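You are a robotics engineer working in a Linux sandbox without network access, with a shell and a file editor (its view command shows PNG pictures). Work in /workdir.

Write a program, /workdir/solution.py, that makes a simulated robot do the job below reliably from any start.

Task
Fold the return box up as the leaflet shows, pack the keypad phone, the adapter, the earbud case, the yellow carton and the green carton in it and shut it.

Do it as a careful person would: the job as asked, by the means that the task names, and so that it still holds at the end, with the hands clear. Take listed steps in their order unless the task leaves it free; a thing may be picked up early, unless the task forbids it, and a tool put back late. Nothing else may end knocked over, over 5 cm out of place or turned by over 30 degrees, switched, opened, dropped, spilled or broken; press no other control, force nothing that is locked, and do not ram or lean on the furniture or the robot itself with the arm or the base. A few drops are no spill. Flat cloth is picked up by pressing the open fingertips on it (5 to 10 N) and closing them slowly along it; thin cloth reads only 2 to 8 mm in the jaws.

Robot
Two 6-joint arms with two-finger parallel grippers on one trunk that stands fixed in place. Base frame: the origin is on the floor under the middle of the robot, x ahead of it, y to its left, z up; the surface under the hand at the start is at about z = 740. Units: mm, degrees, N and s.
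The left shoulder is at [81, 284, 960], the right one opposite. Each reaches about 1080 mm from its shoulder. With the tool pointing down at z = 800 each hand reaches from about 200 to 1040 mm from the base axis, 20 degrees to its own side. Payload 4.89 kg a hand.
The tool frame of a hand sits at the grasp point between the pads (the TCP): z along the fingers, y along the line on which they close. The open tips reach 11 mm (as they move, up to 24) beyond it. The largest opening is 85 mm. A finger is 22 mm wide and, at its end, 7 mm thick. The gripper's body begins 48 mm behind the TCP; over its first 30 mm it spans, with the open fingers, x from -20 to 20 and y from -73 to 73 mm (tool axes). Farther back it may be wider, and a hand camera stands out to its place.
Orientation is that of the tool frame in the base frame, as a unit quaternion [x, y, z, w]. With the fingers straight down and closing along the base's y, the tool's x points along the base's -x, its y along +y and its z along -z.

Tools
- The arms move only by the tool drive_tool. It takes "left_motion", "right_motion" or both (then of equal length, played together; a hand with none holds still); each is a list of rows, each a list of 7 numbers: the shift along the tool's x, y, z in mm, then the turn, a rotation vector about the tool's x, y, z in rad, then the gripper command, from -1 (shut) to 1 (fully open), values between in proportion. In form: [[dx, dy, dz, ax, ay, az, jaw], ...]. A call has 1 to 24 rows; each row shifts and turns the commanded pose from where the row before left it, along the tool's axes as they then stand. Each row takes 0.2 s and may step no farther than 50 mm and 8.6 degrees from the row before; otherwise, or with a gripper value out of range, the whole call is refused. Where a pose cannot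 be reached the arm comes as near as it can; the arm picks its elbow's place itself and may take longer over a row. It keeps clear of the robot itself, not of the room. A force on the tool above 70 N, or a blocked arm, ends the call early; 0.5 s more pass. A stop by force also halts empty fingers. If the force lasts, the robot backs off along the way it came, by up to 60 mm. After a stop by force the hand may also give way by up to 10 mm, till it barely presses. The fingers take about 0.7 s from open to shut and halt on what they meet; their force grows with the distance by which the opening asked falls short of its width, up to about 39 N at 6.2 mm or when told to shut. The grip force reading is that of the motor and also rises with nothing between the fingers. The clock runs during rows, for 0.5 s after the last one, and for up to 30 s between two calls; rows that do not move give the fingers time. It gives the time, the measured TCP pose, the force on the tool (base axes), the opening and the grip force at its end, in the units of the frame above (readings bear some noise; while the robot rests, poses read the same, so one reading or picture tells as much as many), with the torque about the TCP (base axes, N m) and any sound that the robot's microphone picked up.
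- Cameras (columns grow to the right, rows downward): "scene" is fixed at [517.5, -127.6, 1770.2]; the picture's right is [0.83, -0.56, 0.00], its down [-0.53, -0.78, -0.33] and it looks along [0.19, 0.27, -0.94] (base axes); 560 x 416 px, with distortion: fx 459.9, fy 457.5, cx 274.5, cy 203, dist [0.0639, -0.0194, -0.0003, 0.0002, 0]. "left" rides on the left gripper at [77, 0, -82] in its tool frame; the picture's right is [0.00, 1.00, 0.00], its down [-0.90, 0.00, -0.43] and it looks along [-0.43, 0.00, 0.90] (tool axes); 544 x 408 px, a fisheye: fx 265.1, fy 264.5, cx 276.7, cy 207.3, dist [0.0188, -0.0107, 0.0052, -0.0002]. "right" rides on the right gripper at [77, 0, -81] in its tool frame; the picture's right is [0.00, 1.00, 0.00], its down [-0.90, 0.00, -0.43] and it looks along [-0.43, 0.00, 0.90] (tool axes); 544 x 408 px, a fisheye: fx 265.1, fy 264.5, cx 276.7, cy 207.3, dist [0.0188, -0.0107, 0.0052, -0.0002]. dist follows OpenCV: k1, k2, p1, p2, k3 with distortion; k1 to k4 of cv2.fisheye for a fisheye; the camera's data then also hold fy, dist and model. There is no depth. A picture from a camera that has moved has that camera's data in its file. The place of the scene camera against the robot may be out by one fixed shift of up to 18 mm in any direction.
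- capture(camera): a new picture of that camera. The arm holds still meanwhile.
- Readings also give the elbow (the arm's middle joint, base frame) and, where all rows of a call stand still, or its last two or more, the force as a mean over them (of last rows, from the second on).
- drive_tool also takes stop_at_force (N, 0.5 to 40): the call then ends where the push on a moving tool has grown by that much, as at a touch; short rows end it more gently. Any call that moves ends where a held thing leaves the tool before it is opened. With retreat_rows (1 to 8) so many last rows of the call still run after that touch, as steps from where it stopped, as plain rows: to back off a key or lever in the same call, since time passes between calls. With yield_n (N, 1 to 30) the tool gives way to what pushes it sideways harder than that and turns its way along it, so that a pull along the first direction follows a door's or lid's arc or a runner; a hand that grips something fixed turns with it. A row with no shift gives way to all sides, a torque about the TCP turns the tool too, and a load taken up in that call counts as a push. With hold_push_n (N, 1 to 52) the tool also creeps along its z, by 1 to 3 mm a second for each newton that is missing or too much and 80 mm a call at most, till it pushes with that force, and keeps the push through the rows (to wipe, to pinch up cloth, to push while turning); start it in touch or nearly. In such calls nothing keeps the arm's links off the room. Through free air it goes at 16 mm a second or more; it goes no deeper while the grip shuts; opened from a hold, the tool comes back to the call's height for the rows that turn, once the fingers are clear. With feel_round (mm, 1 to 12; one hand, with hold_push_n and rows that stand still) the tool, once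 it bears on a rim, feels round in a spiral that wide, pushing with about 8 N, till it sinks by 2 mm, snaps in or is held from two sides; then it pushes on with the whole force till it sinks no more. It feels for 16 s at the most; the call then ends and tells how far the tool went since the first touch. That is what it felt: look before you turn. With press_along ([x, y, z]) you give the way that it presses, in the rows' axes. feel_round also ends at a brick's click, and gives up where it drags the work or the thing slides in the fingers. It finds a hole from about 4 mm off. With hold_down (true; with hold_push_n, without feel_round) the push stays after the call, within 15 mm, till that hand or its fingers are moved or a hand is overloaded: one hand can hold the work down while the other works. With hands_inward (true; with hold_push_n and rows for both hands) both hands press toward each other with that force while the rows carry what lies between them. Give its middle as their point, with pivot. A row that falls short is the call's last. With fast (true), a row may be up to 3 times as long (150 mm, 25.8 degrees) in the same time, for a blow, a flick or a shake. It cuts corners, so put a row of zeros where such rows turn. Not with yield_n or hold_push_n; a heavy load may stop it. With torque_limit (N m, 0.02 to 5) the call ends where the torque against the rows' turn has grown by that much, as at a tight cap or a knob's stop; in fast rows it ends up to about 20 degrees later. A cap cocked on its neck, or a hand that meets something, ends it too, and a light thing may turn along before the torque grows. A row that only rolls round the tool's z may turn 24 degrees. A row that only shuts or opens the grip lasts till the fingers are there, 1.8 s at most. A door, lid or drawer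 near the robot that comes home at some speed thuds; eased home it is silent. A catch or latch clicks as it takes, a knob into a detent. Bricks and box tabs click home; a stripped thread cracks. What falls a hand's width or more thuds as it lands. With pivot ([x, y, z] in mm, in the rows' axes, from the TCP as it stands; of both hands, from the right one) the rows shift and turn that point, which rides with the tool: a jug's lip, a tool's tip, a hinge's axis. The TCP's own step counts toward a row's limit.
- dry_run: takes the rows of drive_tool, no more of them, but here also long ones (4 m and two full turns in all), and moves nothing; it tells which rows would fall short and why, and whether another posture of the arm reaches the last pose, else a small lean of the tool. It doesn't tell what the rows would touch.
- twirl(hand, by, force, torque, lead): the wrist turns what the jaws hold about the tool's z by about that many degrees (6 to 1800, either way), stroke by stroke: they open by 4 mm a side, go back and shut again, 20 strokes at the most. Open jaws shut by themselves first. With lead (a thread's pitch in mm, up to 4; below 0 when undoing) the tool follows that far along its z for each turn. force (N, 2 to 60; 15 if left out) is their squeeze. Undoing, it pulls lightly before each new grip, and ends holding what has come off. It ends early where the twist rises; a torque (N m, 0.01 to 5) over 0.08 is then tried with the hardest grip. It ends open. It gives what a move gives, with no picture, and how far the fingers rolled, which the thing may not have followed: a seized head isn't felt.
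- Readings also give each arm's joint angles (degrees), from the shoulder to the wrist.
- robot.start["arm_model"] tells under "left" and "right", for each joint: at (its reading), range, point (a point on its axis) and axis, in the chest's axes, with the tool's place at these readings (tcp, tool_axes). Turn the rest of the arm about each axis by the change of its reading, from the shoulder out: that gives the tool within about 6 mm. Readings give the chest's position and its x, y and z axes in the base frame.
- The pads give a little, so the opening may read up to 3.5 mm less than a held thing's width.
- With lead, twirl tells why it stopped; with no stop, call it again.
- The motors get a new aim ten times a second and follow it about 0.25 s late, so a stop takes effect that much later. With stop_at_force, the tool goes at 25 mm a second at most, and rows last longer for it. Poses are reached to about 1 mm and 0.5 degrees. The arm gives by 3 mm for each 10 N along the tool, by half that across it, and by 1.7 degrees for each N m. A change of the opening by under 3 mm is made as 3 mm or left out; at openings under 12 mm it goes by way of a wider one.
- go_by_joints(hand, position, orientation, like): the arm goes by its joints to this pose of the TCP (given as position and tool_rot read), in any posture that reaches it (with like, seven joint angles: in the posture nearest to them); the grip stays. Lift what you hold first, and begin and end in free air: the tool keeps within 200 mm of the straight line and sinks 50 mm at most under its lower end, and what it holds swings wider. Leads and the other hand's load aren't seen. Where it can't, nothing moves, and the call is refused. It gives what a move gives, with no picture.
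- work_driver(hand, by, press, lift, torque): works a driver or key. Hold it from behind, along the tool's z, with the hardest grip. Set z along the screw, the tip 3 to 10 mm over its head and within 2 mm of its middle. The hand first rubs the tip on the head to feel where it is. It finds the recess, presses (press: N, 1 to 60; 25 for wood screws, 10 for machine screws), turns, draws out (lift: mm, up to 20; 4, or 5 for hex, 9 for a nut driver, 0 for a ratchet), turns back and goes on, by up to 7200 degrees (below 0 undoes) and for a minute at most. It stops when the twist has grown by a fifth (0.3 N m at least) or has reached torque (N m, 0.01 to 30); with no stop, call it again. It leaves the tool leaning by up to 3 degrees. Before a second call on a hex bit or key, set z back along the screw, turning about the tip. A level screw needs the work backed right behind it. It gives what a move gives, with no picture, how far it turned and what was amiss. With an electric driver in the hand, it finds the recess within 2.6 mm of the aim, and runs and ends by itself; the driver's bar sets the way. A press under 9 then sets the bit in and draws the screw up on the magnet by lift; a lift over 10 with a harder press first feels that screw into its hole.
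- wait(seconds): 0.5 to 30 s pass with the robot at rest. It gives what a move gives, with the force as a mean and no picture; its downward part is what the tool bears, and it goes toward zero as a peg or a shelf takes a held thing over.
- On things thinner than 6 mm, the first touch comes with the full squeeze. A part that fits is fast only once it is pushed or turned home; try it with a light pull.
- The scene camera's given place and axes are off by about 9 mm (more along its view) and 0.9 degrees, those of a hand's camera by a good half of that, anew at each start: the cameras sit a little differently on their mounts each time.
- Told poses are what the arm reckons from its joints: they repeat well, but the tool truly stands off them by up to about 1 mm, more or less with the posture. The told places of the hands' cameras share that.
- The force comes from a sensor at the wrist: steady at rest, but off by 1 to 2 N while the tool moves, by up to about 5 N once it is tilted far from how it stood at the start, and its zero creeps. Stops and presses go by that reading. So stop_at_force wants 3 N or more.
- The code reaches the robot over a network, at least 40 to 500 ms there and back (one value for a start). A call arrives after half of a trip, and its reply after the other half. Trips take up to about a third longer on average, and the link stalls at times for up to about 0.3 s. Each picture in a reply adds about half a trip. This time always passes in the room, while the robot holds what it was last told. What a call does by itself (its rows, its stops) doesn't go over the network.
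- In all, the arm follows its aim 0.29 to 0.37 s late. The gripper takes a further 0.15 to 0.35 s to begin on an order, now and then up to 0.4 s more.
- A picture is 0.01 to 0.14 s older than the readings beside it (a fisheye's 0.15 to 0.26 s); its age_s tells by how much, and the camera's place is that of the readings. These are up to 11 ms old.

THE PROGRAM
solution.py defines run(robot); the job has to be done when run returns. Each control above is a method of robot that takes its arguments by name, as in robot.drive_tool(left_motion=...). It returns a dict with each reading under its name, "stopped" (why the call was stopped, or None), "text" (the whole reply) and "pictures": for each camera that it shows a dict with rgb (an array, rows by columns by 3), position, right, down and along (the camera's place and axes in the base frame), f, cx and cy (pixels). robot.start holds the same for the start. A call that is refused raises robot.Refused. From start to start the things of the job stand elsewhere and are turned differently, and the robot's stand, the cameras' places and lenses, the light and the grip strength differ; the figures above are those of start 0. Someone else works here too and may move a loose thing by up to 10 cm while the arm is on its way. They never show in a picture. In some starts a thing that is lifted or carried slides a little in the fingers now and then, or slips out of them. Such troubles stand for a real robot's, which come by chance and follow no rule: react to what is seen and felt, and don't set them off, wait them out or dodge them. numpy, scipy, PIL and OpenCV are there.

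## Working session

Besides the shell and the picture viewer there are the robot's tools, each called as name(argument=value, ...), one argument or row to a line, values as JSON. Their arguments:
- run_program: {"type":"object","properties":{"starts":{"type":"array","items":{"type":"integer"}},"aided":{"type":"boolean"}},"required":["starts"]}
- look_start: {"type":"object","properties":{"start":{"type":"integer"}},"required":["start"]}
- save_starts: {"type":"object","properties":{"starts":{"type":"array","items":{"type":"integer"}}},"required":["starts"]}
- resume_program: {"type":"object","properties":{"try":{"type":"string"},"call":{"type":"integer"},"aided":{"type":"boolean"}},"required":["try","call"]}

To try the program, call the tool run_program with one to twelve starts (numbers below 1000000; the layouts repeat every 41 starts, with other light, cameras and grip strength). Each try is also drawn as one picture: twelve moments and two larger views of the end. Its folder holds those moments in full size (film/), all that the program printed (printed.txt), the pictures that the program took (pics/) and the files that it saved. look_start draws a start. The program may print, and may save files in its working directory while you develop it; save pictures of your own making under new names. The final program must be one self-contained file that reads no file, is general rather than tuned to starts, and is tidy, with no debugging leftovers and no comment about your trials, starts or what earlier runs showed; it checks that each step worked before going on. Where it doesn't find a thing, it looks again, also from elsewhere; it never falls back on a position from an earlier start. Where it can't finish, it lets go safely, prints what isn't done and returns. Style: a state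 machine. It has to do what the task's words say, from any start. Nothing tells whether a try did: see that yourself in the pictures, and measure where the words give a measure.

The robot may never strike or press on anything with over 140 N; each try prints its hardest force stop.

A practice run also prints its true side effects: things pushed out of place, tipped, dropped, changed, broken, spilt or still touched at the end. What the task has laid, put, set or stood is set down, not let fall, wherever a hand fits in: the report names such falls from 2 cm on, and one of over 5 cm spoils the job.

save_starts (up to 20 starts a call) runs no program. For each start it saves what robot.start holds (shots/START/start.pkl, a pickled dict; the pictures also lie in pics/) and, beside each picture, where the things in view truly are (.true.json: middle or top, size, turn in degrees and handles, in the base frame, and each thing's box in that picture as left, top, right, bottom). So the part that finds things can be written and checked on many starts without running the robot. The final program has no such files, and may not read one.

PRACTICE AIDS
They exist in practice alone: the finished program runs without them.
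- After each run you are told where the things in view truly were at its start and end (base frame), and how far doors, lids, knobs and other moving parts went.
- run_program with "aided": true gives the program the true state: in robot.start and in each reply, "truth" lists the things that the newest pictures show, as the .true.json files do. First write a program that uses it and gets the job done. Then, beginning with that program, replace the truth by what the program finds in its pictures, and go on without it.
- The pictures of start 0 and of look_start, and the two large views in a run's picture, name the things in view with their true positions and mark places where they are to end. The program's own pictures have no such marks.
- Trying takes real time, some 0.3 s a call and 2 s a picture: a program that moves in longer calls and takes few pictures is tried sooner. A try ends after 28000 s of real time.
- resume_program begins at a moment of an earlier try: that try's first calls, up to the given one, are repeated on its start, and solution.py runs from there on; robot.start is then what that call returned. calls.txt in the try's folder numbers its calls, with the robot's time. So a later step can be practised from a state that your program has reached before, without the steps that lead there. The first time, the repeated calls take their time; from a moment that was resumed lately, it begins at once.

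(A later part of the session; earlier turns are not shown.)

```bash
GRIP_HEIGHT = 4.5   # of the fingertips over the foot of a gripped thing
GRIP_SLACK = 14.0   # by how much the fingers are wider than the thing as they come down

Grasp = namedtuple("Grasp", "arm axis pose hover")


def patch(xs, ys, zs=(0,)):
    return np.array([[(x, y, z) for x in xs for y in ys for z in zs]], float)


def hand_points(pose):
    """Points on the skin of a hand's fingers, body and camera."""
    half, tip = pose.opening / 2, tip_reach(pose.opening)
    blocks = [patch((-11, 0, 11), (-half - wide, -half, half, half + wide), (tip - back,))
              for back, wide in ((0, 8), (15, 11), (35, 22))]
    blocks += [patch((-20, 20), range(-72, 73, 24), (-48,)), patch((55, 77, 100), (-25, 0, 25), (-62, -100))]
    return pose.place + pose.turn.apply(np.concatenate(blocks, 1)[0])


def cells_of(points):
    cells = np.round((points[:, :2] - GRID[0, 0]) / CELL).astype(int)
    return tuple(np.clip(cells, 0, np.array(GRID.shape[:2]) - 1).T)


class Job:
    """The state machine. Each state does one step, checks it and returns the name of the next state."""

    STEPS = {
        "survey": "finding the blank and the things",
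        "clear": "clearing room for the blank",
        "steer": "sliding the blank in front of the robot",
        "sides": "folding up the sides",
        "ears": "folding in the ears",
        "front_wall": "rolling the front wall in",
        "flap": "creasing the lid's flap",
        "wings": "creasing the lid's wings",
        "back_wall": "raising the back wall",
        "pack": "packing the things",
        "shut": "shutting the lid",
    }
    MISHAPS_ALLOWED = {"clear": 8, "pack": 10}

    def __init__(self, robot):
        self.rig = Rig(robot)
        self.left, self.right = self.rig.arms
        self.mounts = {arm.name: np.zeros(6) for arm in self.rig.arms}
        self.items = things_to_pack()
        self.rims = set(FLAT_BLANK)  # the rims that the box shows against the table at present
        self.done = set()            # the folds made so far
        self.box = self.goal = self.table = None
        self.state = "survey"

    def run(self):
        mishaps = Counter()
        while self.state:
            try:
                self.state = self.step()
            except (Trouble, self.rig.robot.Refused) as trouble:
                mishaps[self.state] += 1
                print(f"Trouble in {self.STEPS[self.state]}: {trouble}")
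                if not self.let_go() or mishaps[self.state] > self.MISHAPS_ALLOWED.get(self.state, 4):
                    return self.report()
        print("The box is folded, packed and shut.")

    def step(self):
        return getattr(self, self.state)()

    def report(self):
        steps = list(self.STEPS)
        print("Not done:", "; ".join(self.STEPS[state] for state in steps[steps.index(self.state):]))
        print("Not in the box:", ", ".join(item.name for item in self.items if not item.packed) or "nothing")

    # Hands

    def withdraw(self, *arms):
        """Lifts the hands and takes them out to their sides."""
        for arm in arms:
            if arm.holding_down or arm.aim.place[2] < TABLE_Z + 180:
                arm.lift(TABLE_Z + 185 - arm.pose.place[2], -0.2 * arm.pose.place * [1, 0, 0] * (arm.pose.place[0] > 850))
        self.rig.travel({arm: [Pose(np.array([560.0, -380 * arm.side, 980]), attitude(), 0)] for arm in arms})

    def let_go(self):
        """Sets down or frees whatever the hands have, and withdraws them; tells whether that worked."""
        for _ in range(3):
            try:
                for arm in sorted(self.rig.arms, key=lambda arm: arm.holding_down):
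                    arm.take_aim_from_reading()
                    if arm.aim.opening == 0 and arm.width > 1:
                        if arm.width > 14:
                            arm.touch(shifted(arm.aim, UP * min(TABLE_Z + 22 - arm.aim.place[2], -1)))
                        arm.grip(min(arm.width + GRIP_SLACK, FULL_OPENING))
                    self.withdraw(arm)
                return True
            except (Trouble, self.rig.robot.Refused) as trouble:
                print("Trouble in letting go:", trouble)
        return False

    # Eyes

    def look(self, *arms):
        self.rig.wait(0.5)
        return [Picture(self.rig.robot.capture(camera=arm.name)["pictures"][arm.name], self.mounts[arm.name])
                for arm in arms]

    def overviews(self):
        """Yields ever more pictures of the whole table, from ever other places."""
        pictures = []
        for views in (((620, 250, 1080, 0, 0), (760, 270, 1050, 0, -24)),
                      ((600, 330, 1020, 70, 0), (780, 330, 1000, 70, -10)),
                      ((520, 170, 1100, 0, -15), (700, 400, 1000, -40, -20))):
            for x, y, z, spin, lean in views:
                self.rig.travel({arm: [Pose(np.array([x, -y * arm.side, z], float),
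                                            attitude(spin * arm.side, (lean, 0)), 0)] for arm in self.rig.arms})
                pictures += self.look(*self.rig.arms)
            yield pictures

    def fit_box(self, pictures):
        """Brings the box's frame up to date; tells whether the pictures showed the box."""
        outline = box_outline(sorted(self.rims))
        for guess in (lambda: self.box, lambda: sweep_for_box(pictures, outline, self.box)):
            frame, seen = fit_outline(pictures, outline, guess())
            if pins_down(outline, seen) > 6 and share_bare(pictures, outline, frame) < 0.1:
                self.box = frame
                return True
        return False

    def watch_box(self, arm, far=False):
        """Looks at the box from above with this hand, at its lid if far, and returns the picture."""
        for x, y, z in ((70, 10, 180), (120, -20, 230), (170, 20, 250)):
            arm.travel(self.box.finger((x * arm.side, y + 50 * far, z), 0, (0, -20 * far)))
            pictures = self.look(arm)
            if self.fit_box(pictures):
                return pictures[0]
        if not any(other.holding_down for other in self.rig.arms):
            self.withdraw(arm)
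            if any(self.fit_box(pictures) for pictures in self.overviews()):
                raise Trouble("the box was moved")
        raise Trouble("the box can't be made out")

    def shows_table(self, picture, points, side=1):
        """Whether the table is in plain view at or through these points of the box's frame."""
        points = self.box.to_base(points * [side, 1, 1])
        table, card = (picture.shows(kind, points).mean() for kind in ("table", "card"))
        return table > 0.4 and card < 0.15

    def find_item(self, item, pictures):
        """Looks for the item all over the table in these pictures; tells whether it is there."""
        others = [other.footprint() for other in self.items if other is not item and other.frame and not other.packed]
        region = self.table & ~on_map(*others, margin=12) if item.colour == "black" else self.table
        fits = [(*item.search(picture, region), picture) for picture in pictures]
        fits = [(score - np.linalg.norm(picture.place - frame.origin) / 2500, frame)
                for frame, score, picture in fits if score > (0.55 if item.colour == "black" else 0.3)]
        if fits:
            item.frame = max(fits, key=lambda fit: fit[0])[1]
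        return bool(fits)

    def find_items(self, items, pictures=()):
        missing = [item for item in items if not self.find_item(item, pictures)]
        if missing:
            self.withdraw(*self.rig.arms)
            for pictures in self.overviews():
                missing = [item for item in missing if not self.find_item(item, pictures)]
                if not missing:
                    return self.withdraw(*self.rig.arms)
            raise Trouble("not found: " + ", ".join(item.name for item in missing))

    # Picking and placing

    def obstacles(self, item):
        """A map of how high everything but this item stands over the table."""
        heights = np.where(~self.table & (GRID[..., 0] > self.goal.origin[0]) & (abs(GRID[..., 1]) < 470), 150.0, 0)
        shapes = [(other.footprint(), 24) for other in self.items if other is not item]
        if "back wall" in self.done:
            shapes += [(self.box.to_base(RAISED_LID), 145)]
            heights[on_map(self.box.to_base(TRAY), margin=4) & ~on_map(self.box.to_base(TRAY * [0.93, 0.8]))] = 47
        for shape, height in shapes:
            heights = np.maximum(heights, height * on_map(shape, margin=4))
        return heights

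    def plan_grasp(self, item, packing):
        """The best way to take the item, or None; for packing the tool has to be upright and across its berth."""
        heights, options = self.obstacles(item), []
        for arm, axis, flip, tilt in product(self.rig.arms, (0, 1), (0, 180), (0, 10, -10, 18, -18, 26, -26, 32, -32)):
            spin = wrap(item.frame.yaw + 90 * axis - 90 + flip)
            if item.size[axis] + GRIP_SLACK > FULL_OPENING + 2 or abs(spin) > 125 or (
                    packing and (tilt or axis != item.grip_axis)):
                continue
            turn = attitude(spin, tilt * ray(spin))
            tips = item.frame.origin + UP * (GRIP_HEIGHT + 11 * abs(sin(tilt)))
            pose = Pose(tips - turn.apply(UP * tip_reach(item.size[axis])), turn,
                        min(item.size[axis] + GRIP_SLACK, FULL_OPENING))
            hover = shifted(pose, turn.apply([-20, 0, -85]))
            reach = min(arm.reach_margin(pose), arm.reach_margin(hover))
            skin = np.concatenate([hand_points(pose), hand_points(hover)])
            if reach > 14 and (skin[:, 2] - TABLE_Z > heights[cells_of(skin)]).all():
                across = max(0, arm.side * item.frame.origin[1])
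                options.append((3 * abs(tilt) + abs(spin) / 10 + across + 20 * (axis != item.grip_axis)
                                + max(0, 40 - reach), Grasp(arm, axis, pose, hover)))
        return min(options, key=lambda option: option[0])[1] if options else None

    def pick(self, item, packing):
        """Looks at the item from close by and grips it. Returns the grasp, or None if it lies otherwise than thought."""
        grasp = self.plan_grasp(item, packing)
        arm, expected = grasp.arm, item.frame
        other = self.rig.arm(-arm.side)
        if other.aim.place[1] * arm.side < 300 - item.frame.origin[1] * -arm.side:
            self.withdraw(other)
        arm.travel(*self.way_round_lid(arm.aim, grasp.hover))
        picture, = self.look(arm)
        frame, score = item.search(picture, on_map(item.footprint(), margin=40), item.frame.origin[2])
        if score < 0.6:
            self.find_items([item], [picture])
            raise Trouble(f"the {item.name} isn't where it was")
        item.frame = frame
        grasp = self.plan_grasp(item, packing)
        if (not grasp or grasp.arm is not arm or np.linalg.norm(frame.origin - expected.origin) > 15
                or np.degrees((grasp.pose.turn * arm.aim.turn.inv()).magnitude()) > 30):
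            return None
        arm.travel(shifted(grasp.pose, grasp.pose.turn.apply(-26 * UP)))
        if arm.touch(grasp.pose, 5) and height_over(arm, grasp.pose) > 4:
            raise Trouble(f"a finger met something on its way down to the {item.name}")
        arm.grip(0)
        if not -5.5 < arm.width - item.size[grasp.axis] < 2.5:
            raise Trouble(f"the {item.name} isn't squarely in the fingers")
        return grasp

    def way_round_lid(self, start, end):
        """The poses that take a hand to end without its brushing the raised lid."""
        heights = 165.0 * on_map(self.box.to_base(RAISED_LID), margin=15) * ("back wall" in self.done)
        skin = np.concatenate([hand_points(pose._replace(place=place)) for pose in (start, end)
                               for place in np.linspace(start.place, end.place, 12)])
        if (skin[:, 2] - TABLE_Z > heights[cells_of(skin)]).all():
            return [end]
        return [*(shifted(pose, UP * max(0, TABLE_Z + 190 - pose.place[2])) for pose in (start, end)), end]

    def carry(self, item, grasp, way, end):
        """Takes the gripped item along the way and sets it down with the tool at end."""
        arm, width = grasp.arm, grasp.arm.width
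        for pose in (*way, shifted(end, UP * (way[-1].place[2] - end.place[2]))):
            arm.travel(pose._replace(opening=0))
            if arm.width < width - 6:
                raise Trouble(f"the {item.name} slipped out of the fingers")
        arm.touch(shifted(end, -5 * UP)._replace(opening=0), 4)
        if height_over(arm, end) > 9:
            raise Trouble(f"the {item.name} came down on something")
        arm.grip(min(width + 10, FULL_OPENING))
        arm.move(shifted(arm.aim, UP * 30), shifted(arm.aim, UP * 85))

    def park(self, item, keep_clear):
        """Moves the item to the nearest free spot from which it can be packed."""
        grasp = self.pick(item, packing=False)
        if not grasp:
            return
        radius = np.hypot(*item.size[:2]) / 2
        others = on_map(*(other.footprint() for other in self.items if other is not item))
        room = np.minimum(distance_to(~self.table | others) - 26, distance_to(keep_clear) - 6) - radius
        shoulder = np.array([60, -420 * grasp.arm.side])
        cost = (np.linalg.norm(GRID - item.frame.origin[:2], axis=-1) + 50 * np.maximum(0, -room)
                + 20 * np.maximum(0, np.linalg.norm(GRID - shoulder, axis=-1) - 860)
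                + 20 * np.maximum(0, grasp.arm.side * GRID[..., 1]))
        spot = GRID[np.unravel_index(cost.argmin(), cost.shape)]
        shift = np.array([*spot, TABLE_Z]) - item.frame.origin
        raised = shifted(grasp.pose, UP * (50 if "back wall" in self.done else 30))
        self.carry(item, grasp, [raised], shifted(grasp.pose, shift))
        item.frame = Frame(*spot, TABLE_Z, item.frame.yaw)

    def stow(self, item):
        """Takes the item in over a side wall and sets it down in its berth."""
        grasp = self.pick(item, packing=True)
        if not grasp:
            return
        spins = (0,) if item.berth_closing == 0 else (-90, 90)
        turn = min((self.box.attitude(spin) for spin in spins),
                   key=lambda turn: abs(spin_and_lean(turn)[0] - spin_and_lean(grasp.pose.turn)[0]))
        height = grasp.pose.place[2] - item.frame.origin[2]
        side = np.sign(self.box.to_local(item.frame.origin)[0])
        raised = shifted(grasp.pose, UP * (TABLE_Z + 49 - item.frame.origin[2]))
        gate = Pose(self.box.to_base((215 * side, item.berth[1], height + 49)), turn, 0)
        self.carry(item, grasp, [raised, gate], Pose(self.box.to_base((*item.berth, height + CARD)), turn, 0))
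        item.frame = Frame(*self.box.to_base((*item.berth, CARD)), self.box.yaw + item.berth_closing + 90 * item.grip_axis)
        item.packed = True

    def park_one(self, wanted, keep_clear):
        """Parks the first of these items that can be gripped, else a neighbour that is in the fingers' way."""
        loose = [item for item in self.items if not item.packed and item not in wanted]
        loose.sort(key=lambda item: np.linalg.norm(item.frame.origin - wanted[0].frame.origin))
        for item in wanted + loose[:2]:
            if self.plan_grasp(item, packing=False):
                return self.park(item, keep_clear)
        self.withdraw(*self.rig.arms)
        self.find_items(wanted)
        raise Trouble(f"there is no way to grip the {wanted[0].name}")

    # Steering the blank

    def strokes(self):
        """The strokes that bring the blank to its goal: for each, where its middle starts and how far it turns."""
        turn = wrap(self.goal.yaw - self.box.yaw)
        count = int(abs(turn) // 70) + 1
        return [((self.goal if k else self.box).to_base(BLANK_MIDDLE), turn / count) for k in range(count)]

    def swept(self):
        """The cells that the blank and the fingers will pass over."""
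        start, end = (frame.to_base(BLANK_MIDDLE) for frame in (self.box, self.goal))
        turn = wrap(self.goal.yaw - self.box.yaw)
        frames = [Frame(*middle, self.box.yaw) for middle in np.linspace(start, end, 20)]
        frames += [Frame(*end, self.box.yaw + angle) for angle in np.linspace(0, turn, 40)]
        blank = on_map(*(frame.to_base(BLANK_SHAPE - BLANK_MIDDLE) for frame in frames), margin=10)
        return blank | on_map(self.goal.to_base(WORK_ZONE))

    def at_goal(self):
        across, along, _ = self.goal.to_local(self.box.origin)
        return abs(across) < 15 and -12 < along < 8 and abs(wrap(self.box.yaw - self.goal.yaw)) < 4

    # States

    def survey(self):
        """Finds the blank, corrects the cameras by it, and maps the table and the things."""
        for overview in self.overviews():
            self.box, seen = search_blank(overview)
            if seen > 0.35:
                break
        else:
            raise Trouble("the blank isn't in view")
        x, y, _ = self.box.to_base(BLANK_MIDDLE)
        close = []
        for arm in self.rig.arms:
            self.withdraw(self.rig.arm(-arm.side))
            for out, height, spin in ((60, 260, 80), (20, 200, 0), (20, 280, -70)):
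                arm.travel(Pose(np.array([min(x - 50, 710), y / 2 - out * arm.side, TABLE_Z + height]),
                                attitude(spin * arm.side), 0))
                close += self.look(arm)
        self.withdraw(self.right)
        outline = box_outline(FLAT_BLANK)
        self.box, seen = fit_outline(overview + close, outline, self.box, reaches=(14, 8, 4, 2, 2), calibrate=True)
        if seen.mean() < 0.5 or share_bare(close, outline, self.box) > 0.1:
            raise Trouble("the pictures of the blank don't agree")
        self.table, edge = table_top(overview, self.box.to_base(BLANK_SHAPE))
        self.goal = Frame(np.clip(720, edge + 125, edge + 165), 0, TABLE_Z, -90)
        self.find_items(self.items, overview + close)
        return "clear"

    def clear(self):
        """Parks what lies in the blank's way."""
        swept = self.swept()
        in_way = [item for item in self.items if (on_map(item.footprint()) & swept).any()]
        if not in_way:
            return "steer"
        self.park_one(in_way, swept)
        return "clear"

    def steer(self):
        """Slides and turns the blank under two fingers to where both hands reach all of it."""
        self.withdraw(self.left)
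        picture = self.watch_box(self.right)
        for item in self.items:
            self.find_item(item, [picture])
        if self.clear_needed():
            return "clear"
        if self.at_goal():
            return "sides"
        end = self.goal.to_base(BLANK_MIDDLE)
        for start, turn in self.strokes():
            def fingers(*stations):
                return {arm: [self.goal.finger(self.goal.to_local(middle) + [*90 * arm.side * ray(angle), z], 0,
                                               (20 * arm.side, -12), (arm.side, -1)) for middle, angle, z in stations]
                        for arm in self.rig.arms}

            self.rig.travel(fingers((start, -turn / 2, 60)))
            self.rig.move(fingers((start, -turn / 2, 24)))
            if self.rig.move(fingers((start, -turn / 2, 6)), stop_at_force=5):
                raise Trouble("something lies on the blank")
            self.rig.move(fingers((start, -turn / 2, -3), (end, -turn / 2, -3),
                                  *((end, angle, -3) for angle in np.linspace(-turn / 2, turn / 2, 8))), step=12)
            self.rig.move(fingers((end, turn / 2, 60)))
        self.box = self.goal
        return "steer"

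    def clear_needed(self):
        swept = self.swept()
        return any((on_map(item.footprint()) & swept).any() for item in self.items)

    def hold_for(self, worker, y):
        """Has the other hand hold the blank down at y, and the worker look at it. Returns the picture."""
        holder = self.rig.arm(-worker.side)
        if not holder.holding_down:
            if not worker.holding_down:
                self.withdraw(holder)
                self.watch_box(worker, y > 100)
                self.withdraw(worker)
            hold_flat(holder, self.box, y)
        if worker.holding_down:
            worker.lift(80)
        return self.watch_box(worker, y > 100)

    def fold(self, name, worker, y, crease, gone):
        """Makes a fold unless it is made; gone are points where the table shows once it is."""
        if (name, worker.side) not in self.done:
            if not self.shows_table(self.hold_for(worker, y), gone, worker.side):
                crease(worker, self.box)
                if not self.shows_table(self.watch_box(worker, y > 100), gone, worker.side):
                    raise Trouble(f"the {worker.name} {name} didn't stay folded")
            self.done.add((name, worker.side))

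    def sides(self):
        self.rims = {"inner wall", "wing", "flap", "flat front wall", "flat back wall"}
        for arm in (self.right, self.left):
            self.fold("side", arm, 10, crease_side, patch((140, 148, 156), range(-45, 46, 15)))
        self.rims |= {"raised side"}
        return "ears"

    def ears(self):
        def crease_both(arm, box):
            for end in (1, -1):
                crease_ear(arm, box, end)

        for arm in (self.left, self.right):
            self.fold("ears", arm, 10, crease_both, patch((121.6,), (-85, -78, -71, 71, 78, 85), (28, 34)))
        return "front_wall"

    def front_wall(self):
        self.hold_for(self.right, 10)
        self.rims -= {"inner wall", "flat front wall"}
        lift_front_wall(self.right, self.box)
        roll_front_wall(self.right, self.box)
        for x in (55, 75, 20):
            if self.rig.clicks < 2:
                seat_tabs(self.right, self.box, x)
        if self.rig.clicks < 2:
            raise Trouble("the tabs didn't click home")
        self.rims |= {"raised front"}
        self.watch_box(self.right)
        self.left.lift(80)
        hold_flat(self.left, self.box, 160)
        return "flap"

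    def flap(self):
        self.hold_for(self.right, 160)
        self.rims -= {"flap"}
        crease_flap(self.right, self.box)
        return "wings"

    def wings(self):
        self.rims -= {"wing"}
        for arm in (self.right, self.left):
            self.fold("wing", arm, 160, crease_wing, patch((136, 141, 146), range(150, 191, 10)))
        return "back_wall"

    def back_wall(self):
        self.hold_front_wall()
        self.rims -= {"flat back wall"}
        self.done.add("back wall")
        raise_back_wall(self.right, self.box)
        self.withdraw(self.right)
        self.withdraw(self.left)
        return "pack"

    def hold_front_wall(self):
        self.withdraw(self.left)
        if self.right.holding_down:
            self.right.lift(100)
        self.watch_box(self.right)
        self.right.travel(self.box.finger((150, 10, 190)))
        hold_front_wall(self.left, self.box)
        self.fit_box(self.look(self.right))

    def pack(self):
        """Packs the next item; when all are in, makes sure of it."""
        loose = [item for item in self.items if not item.packed]
        if loose:
            item = loose[0]
            if self.plan_grasp(item, packing=True):
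                self.stow(item)
            else:
                self.park_one([item], on_map(self.box.to_base(WORK_ZONE)))
            return "pack"
        self.withdraw(self.left)
        self.watch_box(self.right)
        return "shut"

    def shut(self):
        self.hold_front_wall()
        swing_lid(self.right, self.box)
        tuck_flap(self.left, self.right, self.box)
        self.withdraw(self.left)
        if lid_height(self.right, self.box) > 45:
            self.right.move(self.box.finger((0, -30, 41)), step=3)
        self.right.lift(30)
        height = lid_height(self.right, self.box)
        self.withdraw(self.right)
        if height > 48:
            raise Trouble("the lid doesn't stay down")
        return None


def run(robot):
    Job(robot).run()
E
python - <<'E'
s=open('/workdir/src/a_base.py').read()
s=s.replace("from collections import namedtuple\n","from collections import Counter, namedtuple\nfrom itertools import product\n")
open('/workdir/src/a_base.py','w').write(s)
s=open('/workdir/src/b_vision.py').read()
a=s.index("def bare_table(")
s=s[:a]+'''def table_top(pictures, blank):
    """The cells of the map that are table, bare or under the blank or a small thing, and the x of its near edge."""
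    bare = np.uint8(np.max([picture.mapped("table", 0) for picture in pictures], 0) > 0.5)
    bare = cv2.morphologyEx(cv2.morphologyEx(bare, cv2.MORPH_CLOSE, np.ones((3, 3))), cv2.MORPH_OPEN, np.ones((3, 3)))
    _, labels, stats, _ = cv2.connectedComponentsWithStats(bare)
    bare = np.isin(labels, 1 + np.flatnonzero(stats[1:, cv2.CC_STAT_AREA] * CELL ** 2 > 30000))
    columns = bare.any(0) & (abs(GRID[0, :, 1]) < 450)
    if not columns.any():
        raise Trouble("the table isn't in view")
    edge = np.percentile(GRID[bare[:, columns].argmax(0), 0, 0], 25)
    top = np.uint8(bare | on_map(blank, margin=8))
    top = cv2.morphologyEx(top, cv2.MORPH_CLOSE, cv2.getStructuringElement(cv2.MORPH_ELLIPSE, (21, 21)))
    return (top > 0) & (GRID[..., 0] >= edge), edge
'''
a=s.index("def search_blank(")
s=s[:a]+'''def share_bare(pictures, outline, frame):
    """How much of the rim in view shows bare table, which speaks against the box being there."""
    normals = np.column_stack([outline.normals, 0 * outline.heights])
    table, card = (sum(picture.shows(kind, frame.to_base(picture.silhouette(outline, frame) - 4 * normals)[None]).sum()
                       for picture in pictures) for kind in ("table", "card"))
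    return table / (table + card + 1)


def sweep_for_box(pictures, outline, frame):
    """The place round about frame at which the outline best parts card from table."""
    shifts = np.array([(x, y, 0) for x in range(-120, 121, 8) for y in range(-120, 121, 8)])
    normals = np.column_stack([outline.normals, 0 * outline.heights])
    trials = []
    for yaw in frame.yaw + np.arange(-40, 41, 4):
        turned, score = Frame(*frame.origin, yaw), 0
        for picture in pictures[-4:]:
            rim = picture.silhouette(outline, turned)
            inner, outer = (turned.to_base(rim + depth * normals)[::3] + shifts[:, None] for depth in (-8, 8))
            score += (picture.shows("card", inner) * picture.shows("table", outer)).sum(1)
        trials.append((score.max(), Frame(*(frame.origin + shifts[score.argmax()]), yaw)))
    return max(trials, key=lambda trial: trial[0])[1]


'''+s[a:]
open('/workdir/src/b_vision.py','w').write(s)
E
cat > src/z_dev.py <<'E'


# ---- dev harness
import pickle,sys,time,base64,traceback
np.set_printoptions(formatter={'float':lambda v:'%.1f'%v},linewidth=200)
class Spy:
    def __init__(s,r):
        s.r=r; s.start=r.start; s.Refused=r.Refused; s.n=0; s.T={}; s.old={}; s.job=None; s.f=open('log.txt','w'); s.clock=0; s.pics=[]; s.see(r.start)
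    def out(s,*a): print(*a,file=s.f,flush=True)
    def see(s,r):
        new={}
        for t in r.get('truth') or []:
            n=t['name'].replace('return box ',''); s.T[n]=t
            if 'now' in t: new[''.join(w[0] for w in n.split()).upper()]=round(t['now'])
        ch=' '.join(f'{k}={v}' for k,v in sorted(new.items()) if abs(s.old.get(k,0)-v)>=2); s.old.update({k:v for k,v in new.items() if abs(s.old.get(k,0)-v)>=2})
        b=s.T.get('return box'); j=s.job
        if b and j and j.box and any(t['name']=='return box' for t in r.get('truth') or []):
            e=j.box.to_local(b['centre'])[:2]; y=wrap(b['yaw']-j.box.yaw)
            if abs(e).max()>1.7 or abs(y)>.9 or b['tilt']: ch+=' box%s%.1f'%(e,y)+(' tilt%d'%b['tilt'] if b['tilt'] else '')
        return ch
    def __getattr__(s,name):
        def call(**kw):
            s.n+=1
            who=[f.name for f in traceback.extract_stack()[:-1] if f.name not in ('move','travel','wait','touch','<lambda>','<listcomp>','call','step','run','note','<genexpr>')][-1]
            r=getattr(s.r,name)(**kw); ch=s.see(r); o=''
            if name=='drive_tool':
                s.clock=r['clock']; F=s.job.box or Frame(0,0,0,0)
                for h in ('left','right'):
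                    if h+'_motion' in kw:
                        o+=f" {h[0]}{F.to_local(r[h+'_position'])} F{F.turn.inv().apply(r[h+'_wrist_force'])} w{r[h+'_gripper_width']:.0f}"
                o+=' '+' | '.join(l[:(14 if 'as was asked' in l else 200)] for l in r['text'].split('\n') if not l.startswith(('clock','left_','right_','chest','left joints','right joints','truth')))
            if name=='capture':
                c=kw['camera']; o=c+str(len(s.pics))
                s.pics.append(dict(pic=dict(r['pictures'][c]),hand=c,truth=r.get('truth'),state=s.job.state,who=who,n=s.n,rims=set(s.job.rims),box=s.job.box and (*s.job.box.origin,s.job.box.yaw)))
            if name!='wait' or ch: s.out(f'{s.n} [{s.clock:.0f}] {who}',o,ch)
            return r
        return call
class Dev(Job):
    def step(s):
        spy=s.rig.robot; fr=lambda f:f and (*f.origin,f.yaw)
        ctx=dict(state=s.state,mounts=s.mounts,rims=s.rims,done=s.done,box=fr(s.box),goal=fr(s.goal),table=None if s.table is None else np.packbits(s.table),clicks=s.rig.clicks,
                 items=[(fr(i.frame),i.packed) for i in s.items],hold=[a.holding_down for a in s.rig.arms],opening=[a.aim.opening for a in s.rig.arms])
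        if s.rig.reading is not spy.start or spy.n==0: pickle.dump(ctx,open(f'ctx_{spy.n}.pkl','wb'))
        spy.out(f'=== {s.state} after call {spy.n} [{spy.clock:.0f}]', 'box',s.box and np.array(fr(s.box)))
        if s.state in STOP: return None
        try: return super().step()
        except (Trouble,spy.Refused) as t:
            spy.out('!!!',t)
            if HALT: raise SystemExit
            raise
def run(robot):
    spy=Spy(robot); job=Dev(spy); spy.job=job
    if CTX:
        c=pickle.loads(base64.b64decode(CTX)); fr=lambda f:f and Frame(*f)
        job.state=c['state']; job.mounts=c['mounts']; job.rims=c['rims']; job.done=c['done']; job.box=fr(c['box']); job.goal=fr(c['goal']); job.rig.clicks=c['clicks']
        job.table=np.unpackbits(c['table'])[:GRID[...,0].size].reshape(GRID.shape[:2])>0
        for i,(f,p) in zip(job.items,c['items']): i.frame=fr(f); i.packed=p
        for a,h,o in zip(job.rig.arms,c['hold'],c['opening']): a.holding_down=h; a.aim=a.aim._replace(opening=o)
    try: job.run()
    except SystemExit: pass
    finally:
        pickle.dump(dict(pics=spy.pics,mounts=job.mounts),open('pics.pkl','wb'))
        spy.out('END',spy.clock,' '.join(f'{k}={v}' for k,v in sorted(spy.old.items())))
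E
cat > build.py <<'E'
import sys,base64,glob
a=sys.argv[1:]
s=''.join(open(f'src/{n}.py').read() for n in ('a_base','b_vision','c_fold','d_job'))
if 'final' not in a:
    ctx=[x for x in a if x.endswith('.pkl')]
    s+=open('src/z_dev.py').read()+f"\nSTOP={[x[5:] for x in a if x.startswith('stop=')]!r}\nHALT={'halt' in a}\nCTX={base64.b64encode(open(ctx[0],'rb').read()) if ctx else None!r}\n"
open('solution.py','w').write(s); compile(s,'solution.py','exec')
E
mv src/d_survey.py old_survey.py; python build.py halt && python -m pyflakes solution.py 2>/dev/null | head; sed -i 's/bare_table(P\[:4\])/table_top(P[:4],g.to_base(BLANK_SHAPE))[0]/' vt2.py vt3.py
```

```text
(no output)
```

run_program(
  starts=[0],
  aided=true,
)

```text
start 0: the program ran to its end; ended at 71 s after 43 calls; force stops 0; side effects: none; picture: runs/037_start0/film.png
truly, at the start (base frame, mm): return box middle [745.0, 21.0, 741.0], turned -62.0 degrees; keypad phone middle [725.0, -237.0, 748.0], turned -172.0 degrees; return box inside top [747.0, 22.0, 743.0], turned -62.0 degrees; adapter middle [917.0, 323.0, 749.0], turned 62.0 degrees; earbud case middle [616.0, 369.0, 749.0], turned 32.0 degrees; yellow carton middle [919.0, -208.0, 749.0], turned -59.0 degrees; green carton middle [785.0, 379.0, 748.0], turned 162.0 degrees; return box right front ear middle [740.0, -143.0, 741.0], turned to 0.0 degrees (shut 90.0, open 0.0); return box inner wall middle [632.0, -40.0, 741.0], turned to -0.0 degrees (shut 90.0, open 0.0); return box wall top middle [653.0, -29.0, 741.0], turned to -0.0 degrees (shut 90.0, open 0.0); return box front wall middle [674.0, -18.0, 741.0], turned to -0.0 degrees (shut 90.0, open 0.0); return box right side middle [813.0, -104.0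, 741.0], turned to 0.0 degrees (shut 90.0, open 0.0); return box left back ear middle [748.0, 184.0, 741.0], turned to 0.0 degrees (shut 90.0, open 0.0); return box left lid wing middle [823.0, 213.0, 741.0], turned to 0.0 degrees (shut 90.0, open 0.0); return box left side middle [677.0, 146.0, 741.0], turned to 0.0 degrees (shut 90.0, open 0.0); return box left front ear middle [605.0, 106.0, 741.0], turned to 0.0 degrees (shut 90.0, open 0.0)
truly, at the end (base frame, mm): return box middle [745.0, 21.0, 741.0], turned -62.0 degrees; keypad phone middle [744.0, -270.0, 748.0], turned -172.0 degrees; return box inside top [747.0, 22.0, 743.0], turned -62.0 degrees; adapter middle [917.0, 323.0, 749.0], turned 62.0 degrees; earbud case middle [616.0, 369.0, 749.0], turned 32.0 degrees; yellow carton middle [919.0, -208.0, 749.0], turned -59.0 degrees; green carton middle [785.0, 379.0, 748.0], turned 162.0 degrees; return box right back ear middle [884.0, -66.0, 741.0], turned to 0.0 degrees (shut 90.0, open 0.0); return box right side middle [813.0, -104.0, 741.0], turned to 0.0 degrees (shut 90.0, open 0.0); return box right lid wing middle [948.0, -19.0, 741.0], turned to 0.0 degrees (shut 90.0, open 0.0); return box leaflet middle [1097.0, -48.0, 873.0], turned -96.0 degrees; return box right front ear middle [740.0, -143.0, 741.0], turned to 0.0 degrees (shut 90.0, open 0.0); return box back wall middle [817.0, 60.0, 741.0], turned to -0.0 degrees (shut 90.0, open 0.0); return box lid middle [883.0, 96.0, 741.0], turned to -0.0 degrees (shut 90.0, open 0.0); return box front wall middle [674.0, -18.0, 741.0], turned to -0.0 degrees (shut 90.0, open 0.0); return box lid flap middle [946.0, 130.0, 741.0], turned to 0.0 degrees (shut 90.0, open 0.0)
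truly, parts that move: return box right front ear turns from 90 (shut) to 0 (open) degrees: 0 at the start, 0 to 0 on the way, 0 at the end; return box inner wall turns from 90 (shut) to 0 (open) degrees: -0 at the start, -0 to -0 on the way, -0 at the end; return box wall top turns from 90 (shut) to 0 (open) degrees: -0 at the start, -0 to -0 on the way, -0 at the end; return box front wall turns from 90 (shut) to 0 (open) degrees: -0 at the start, -0 to -0 on the way, -0 at the end; return box right side turns from 90 (shut) to 0 (open) degrees: 0 at the start, 0 to 0 on the way, 0 at the end; return box left back ear turns from 90 (shut) to 0 (open) degrees: 0 at the start, 0 to 0 on the way, 0 at the end; return box left lid wing turns from 90 (shut) to 0 (open) degrees: 0 at the start, 0 to 0 on the way, 0 at the end; return box left side turns from 90 (shut) to 0 (open) degrees: 0 at the start, 0 to 0 on the way, 0 at the end
```

```bash
cd /workdir && ls && tail -50 runs/037_start0/log.txt && wc -l src/*.py
```

```text
build.py
col.py
crops.py
e1.py
geo.py
last.sh
lib0.py
mont.py
o41.py
old_survey.py
pics
prim.py
runs
shots
solution.py
src
start0
tab.py
v
vis0.py
vt.py
vt2.py
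vt3.py
vt4.py
=== survey after call 0 [0] box None
1 [2] overviews  l[619.6 250.1 1079.9] F[0.1 0.1 -0.1] w0 r[619.8 -249.8 1080.1] F[0.4 0.5 0.0] w0  
3 [2] look left0 
4 [2] look right1 
5 [6] overviews  l[759.4 270.2 1050.4] F[0.3 -0.4 -0.1] w0 r[759.5 -269.8 1050.2] F[-0.6 -0.4 0.7] w0  
7 [6] look left2 
8 [6] look right3 
9 [11] withdraw  r[257.8 -357.5 239.2] F[0.5 0.5 0.2] w0   box[-6.8 -4.1]-0.4
10 [14] survey  l[-75.0 -7.0 259.9] F[-0.3 0.1 0.1] w0   box[-6.8 -4.1]-0.4
11 [14] look   box[-6.8 -4.1]-0.4
12 [14] look left4  box[-6.8 -4.1]-0.4
13 [19] survey  l[-40.7 -26.0 198.8] F[-0.0 -0.2 0.5] w0   box[-6.8 -4.1]-0.4
14 [19] look   box[-6.8 -4.1]-0.4
15 [19] look left5  box[-6.8 -4.1]-0.4
16 [24] survey  l[-40.3 -25.8 280.0] F[-0.0 0.1 -0.2] w0   box[-6.8 -4.1]-0.4
17 [24] look   box[-6.8 -4.1]-0.4
18 [24] look left6  box[-6.8 -4.1]-0.4
19 [29] withdraw  l[-410.4 3.8 238.9] F[-0.0 -0.1 0.2] w0   box[-6.8 -4.1]-0.4
20 [32] survey  r[29.9 -64.3 258.5] F[0.4 0.1 -0.1] w0   box[-6.8 -4.1]-0.4
21 [32] look   box[-6.8 -4.1]-0.4
22 [32] look right7  box[-6.8 -4.1]-0.4
23 [36] survey  r[-4.0 -44.3 199.9] F[1.2 -0.1 -0.1] w0   box[-6.8 -4.1]-0.4
24 [36] look   box[-6.8 -4.1]-0.4
25 [36] look right8  box[-6.8 -4.1]-0.4
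26 [41] survey  r[-5.2 -44.6 280.7] F[0.2 0.7 -0.8] w0   box[-6.8 -4.1]-0.4
27 [41] look   box[-6.8 -4.1]-0.4
28 [41] look right9  box[-6.8 -4.1]-0.4
29 [45] withdraw  r[256.4 -358.8 239.8] F[-0.5 0.4 0.1] w0   box[-6.8 -4.1]-0.4
=== clear after call 29 [45] box [744.9 21.6 740.0 -61.6]
30 [51] pick  r[236.6 -144.7 110.4] F[0.0 0.4 0.3] w58  
32 [51] look right10 
33 [54] pick  r[221.0 -138.8 52.4] F[-0.0 0.4 0.4] w58  
34 [56] pick  r[221.0 -138.9 26.5] F[0.6 -0.2 0.6] w58  
35 [58] grip  r[221.0 -138.9 26.6] F[0.3 -0.1 0.7] w44  
36 [60] carry  r[220.7 -139.1 56.1] F[0.2 -0.0 -1.0] w44  
37 [60] carry  r[257.8 -140.6 57.0] F[-0.3 0.4 -0.9] w44  
38 [63] carry  r[258.0 -140.5 26.3] F[0.0 0.2 0.9] w44 stopped in row 
39 [64] grip  r[257.9 -140.6 26.3] F[0.1 0.3 0.4] w54  
40 [66] carry  r[257.9 -140.6 111.5] F[0.3 -0.1 -0.3] w54  
=== clear after call 40 [66] box [744.9 21.6 740.0 -61.6]
41 [70] pick  r[283.4 64.2 113.0] F[-0.3 0.3 -0.1] w51  
43 [70] look right11 
!!! the yellow carton isn't where it was
END 69.6 
  252 src/a_base.py
  311 src/b_vision.py
  250 src/c_fold.py
  505 src/d_job.py
   63 src/z_dev.py
 1381 total
```

```bash
cd /workdir && cat src/a_base.py
```

```text
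"""Folds the return box, packs five things in it and shuts it.

Units are mm, degrees, N and s. Places on the box are given in the box frame: the origin lies on the
table under the middle of the bottom, X runs to the right and Y from the front wall toward the lid.
"""
from collections import Counter, namedtuple
from itertools import product

import cv2
import numpy as np
from scipy.optimize import least_squares
from scipy.spatial.transform import Rotation

UP = np.array([0.0, 0.0, 1.0])
FINGER_TIP = 24.0          # reach of the shut fingertips beyond the TCP
FINGER_HALF = (11.0, 7.0)  # half size of the shut fingertips along the tool's x and y
FULL_OPENING = 85.0
SIDE_STIFFNESS = 2.7       # N for each mm that the hand gives across the tool
AXIAL_STIFFNESS = 2.0      # the same along the tool

Pose = namedtuple("Pose", "place turn opening")


class Trouble(Exception):
    """A step that did not work."""


def sin(angle):
    return np.sin(np.radians(angle))


def cos(angle):
    return np.cos(np.radians(angle))


def ray(angle):
    return np.stack([cos(angle), sin(angle)], -1)


def wrap(angle, period=360.0):
    return (angle + period / 2) % period - period / 2


def spin_about_z(angle):
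    return Rotation.from_rotvec(UP * angle, degrees=True)


TOOL_DOWN = Rotation.from_quat([0, 1, 0, 0])


def attitude(spin=0.0, lean=(0.0, 0.0)):
    """The tool pointing down, its camera spun from the robot's side, its wrist leaning toward (x, y)."""
    return Rotation.from_rotvec([-lean[1], lean[0], 0], degrees=True) * spin_about_z(spin) * TOOL_DOWN


def spin_and_lean(turn):
    """The inverse of attitude, as one array."""
    back = -turn.apply(UP)
    lean = back[:2] / max(np.hypot(*back[:2]), 1e-9) * np.degrees(np.arccos(np.clip(back[2], -1, 1)))
    return np.array([(turn * attitude(0, lean).inv()).as_rotvec(degrees=True) @ back, *lean])


def tip_reach(opening):
    """How far the fingertips stand beyond the TCP: they swing back as they open."""
    return FINGER_TIP - 0.96 * (56.95 - np.sqrt(57.15 ** 2 - (opening / 2 - 4.9) ** 2))


class Frame:
    """A place and a heading on the table."""

    def __init__(self, x, y, z, yaw):
        self.origin = np.array([x, y, z], float)
        self.yaw = float(yaw)
        self.turn = spin_about_z(yaw)

    def to_base(self, points):
        points = np.asarray(points, float)
        if points.shape[-1] == 2:
            points = np.concatenate([points, 0 * points[..., :1]], -1)
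        return points @ self.turn.as_matrix().T + self.origin

    def to_local(self, points):
        return (np.asarray(points, float) - self.origin) @ self.turn.as_matrix()

    def attitude(self, spin=0.0, lean=(0.0, 0.0)):
        """As attitude(), with the camera starting on this frame's -Y side."""
        return self.turn * attitude(spin + 90, lean)

    def finger(self, point, spin=0.0, lean=(0.0, 0.0), rim=(0, 0)):
        """The pose that puts the shut fingertips at point: their middle, or their rim toward (X, Y)."""
        turn = self.attitude(spin, lean)
        toward = turn.inv().apply(self.turn.apply([rim[0], rim[1], 0]))[:2]
        tip = np.where(np.abs(toward) > 0.5, np.sign(toward), 0) * FINGER_HALF
        return Pose(self.to_base(point) - turn.apply([*tip, FINGER_TIP]), turn, 0.0)

    def jaws(self, x, front, rear, side):
        """The pose that puts the two fingertips at front and rear, both (Y, z), with the camera on side."""
        front, rear = np.array(front, float), np.array(rear, float)
        across = rear - front
        opening = np.hypot(*across)
        turn = self.attitude(90 * side, (0, -np.degrees(np.arctan2(across[1], across[0]))))
        middle = self.to_base([x, *(front + rear) / 2])
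        return Pose(middle - turn.apply(UP * tip_reach(opening)), turn, opening)


def shifted(pose, shift):
    return pose._replace(place=pose.place + np.asarray(shift, float))


class Arm:
    """One arm: its readings, and the pose that it was last told to take."""

    def __init__(self, rig, name, side):
        self.rig, self.name, self.side = rig, name, side
        self.aim = self.pose._replace(opening=FULL_OPENING if self.width > 80 else self.width * (self.width > 2))
        self.holding_down = False

    @property
    def pose(self):
        reading = self.rig.reading
        return Pose(np.array(reading[self.name + "_position"], float),
                    Rotation.from_quat(reading[self.name + "_tool_rot"]), self.width)

    @property
    def width(self):
        return float(self.rig.reading[self.name + "_gripper_width"])

    @property
    def force(self):
        return np.array(self.rig.reading[self.name + "_wrist_force"], float)

    def take_aim_from_reading(self):
        self.aim = self.pose._replace(opening=self.aim.opening)

    def reach_margin(self, pose):
        """How far short of full stretch the arm stays at this pose."""
        wrist = pose.place - pose.turn.apply(UP * 250) - [60, -420 * self.side, 1020]
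        return 925 - np.linalg.norm(wrist)

    def move(self, *poses, **options):
        return self.rig.move({self: list(poses)}, **options)

    def travel(self, *poses):
        self.rig.travel({self: list(poses)})

    def grip(self, opening):
        self.move(self.aim._replace(opening=opening))

    def lift(self, height, shift=(0, 0, 0)):
        """Goes straight up off whatever the hand presses on, then by shift."""
        self.take_aim_from_reading()
        top = shifted(self.aim, UP * height)
        self.holding_down = False
        self.move(top)
        self.take_aim_from_reading()
        if np.any(shift) or top.place[2] - self.aim.place[2] > 30:
            self.travel(shifted(top, shift))

    def touch(self, pose, force=4):
        """Moves toward pose till the hand meets something; tells whether it did."""
        return self.move(pose, stop_at_force=force)

    def hold_down(self, force):
        down = self.aim.turn.inv().apply(-UP)
        self.move(self.aim, dwell=6, hold_push_n=force, hold_down=True, press_along=[float(v) for v in down])
        self.holding_down = True


class Rig:
    """The robot: turns poses into rows for drive_tool and keeps the newest reading."""

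    def __init__(self, robot):
        self.robot = robot
        self.reading = robot.start
        self.clicks = 0
        self.left, self.right = Arm(self, "left", -1), Arm(self, "right", 1)
        self.arms = (self.left, self.right)

    def arm(self, side):
        return self.right if side > 0 else self.left

    def note(self, reply):
        self.reading = reply
        self.clicks += sum(line.count("click") for line in reply["text"].split("\n") if line.startswith("heard"))
        return reply

    def wait(self, seconds):
        self.note(self.robot.wait(seconds=seconds))

    @staticmethod
    def rows(start, end, count):
        spin = (start.turn.inv() * end.turn).as_rotvec() / count
        jaw = float(np.clip(2 * end.opening / FULL_OPENING - 1, -1, 1))
        shifts = [(start.turn * Rotation.from_rotvec(spin * k)).inv().apply(end.place - start.place) / count
                  for k in range(count)]
        return [[float(v) for v in (*shift, *spin, jaw)] for shift in shifts]

    def move(self, paths, step=48.0, dwell=0, **options):
        """Moves the arms together through their poses; tells whether a touch ended the move."""
        rows = {arm: [] for arm in paths}
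        for k in range(len(next(iter(paths.values())))):
            legs = {arm: (path[k - 1] if k else arm.aim, path[k]) for arm, path in paths.items()}
            count = max(max(np.linalg.norm(b.place - a.place) / step,
                            np.degrees((a.turn.inv() * b.turn).magnitude()) / 8.4) for a, b in legs.values())
            for arm, (a, b) in legs.items():
                rows[arm] += self.rows(a, b, max(1, int(np.ceil(count - 1e-6))))
        for arm in paths:
            rows[arm] += [[0.0] * 6 + rows[arm][-1][6:]] * dwell
        for first in range(0, len(next(iter(rows.values()))), 24):
            motions = {arm.name + "_motion": rows[arm][first:first + 24] for arm in paths}
            reply = self.note(self.robot.drive_tool(**motions, **options))
            short = "out of reach" in reply["text"]
            if reply["stopped"] or short:
                break
        touched = bool(reply["stopped"]) and "on the row's line" in reply["stopped"]
        for arm, path in paths.items():
            line = path[-1].place - arm.aim.place
            if touched and len(path) == 1 and line @ line > 0.01:
                part = (arm.pose.place - arm.aim.place) @ line / (line @ line)
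                arm.aim = path[-1]._replace(place=arm.aim.place + part * line)
            else:
                arm.aim = path[-1]
                if reply["stopped"] or short or "hold_push_n" in options:
                    arm.take_aim_from_reading()
        if short:
            raise Trouble("a pose is out of reach")
        if reply["stopped"] and "stop_at_force" not in options:
            raise Trouble("the arm was stopped: " + reply["stopped"])
        return bool(reply["stopped"])

    def travel(self, paths):
        """Moves through free air, the wrists spinning the way that keeps them off their ends."""
        fine = {arm: [] for arm in paths}
        for k in range(len(next(iter(paths.values())))):
            legs = {arm: (path[k - 1] if k else arm.aim, path[k]) for arm, path in paths.items()}
            angles = {arm: (spin_and_lean(a.turn), spin_and_lean(b.turn)) for arm, (a, b) in legs.items()}
            count = max(*(np.linalg.norm(b.place - a.place) / 47 for a, b in legs.values()),
                        *(np.linalg.norm(b - a) / 8 for a, b in angles.values()), 1)
            for part in np.linspace(0, 1, int(np.ceil(count)) + 1)[1:]:
                for arm, (a, b) in legs.items():
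                    spin, *lean = angles[arm][0] + part * (angles[arm][1] - angles[arm][0])
                    fine[arm].append(Pose(a.place + part * (b.place - a.place), attitude(spin, lean), b.opening))
        self.move(fine)
        for arm in paths:
            miss = arm.pose.place - arm.aim.place
            twist = (arm.pose.turn * arm.aim.turn.inv()).as_rotvec()
            if np.linalg.norm(miss) > 1.5 or np.degrees(np.linalg.norm(twist)) > 0.7:
                arm.take_aim_from_reading()
            else:
                arm.aim = Pose(arm.aim.place + miss / 2, Rotation.from_rotvec(twist / 2) * arm.aim.turn,
                               arm.aim.opening)
```

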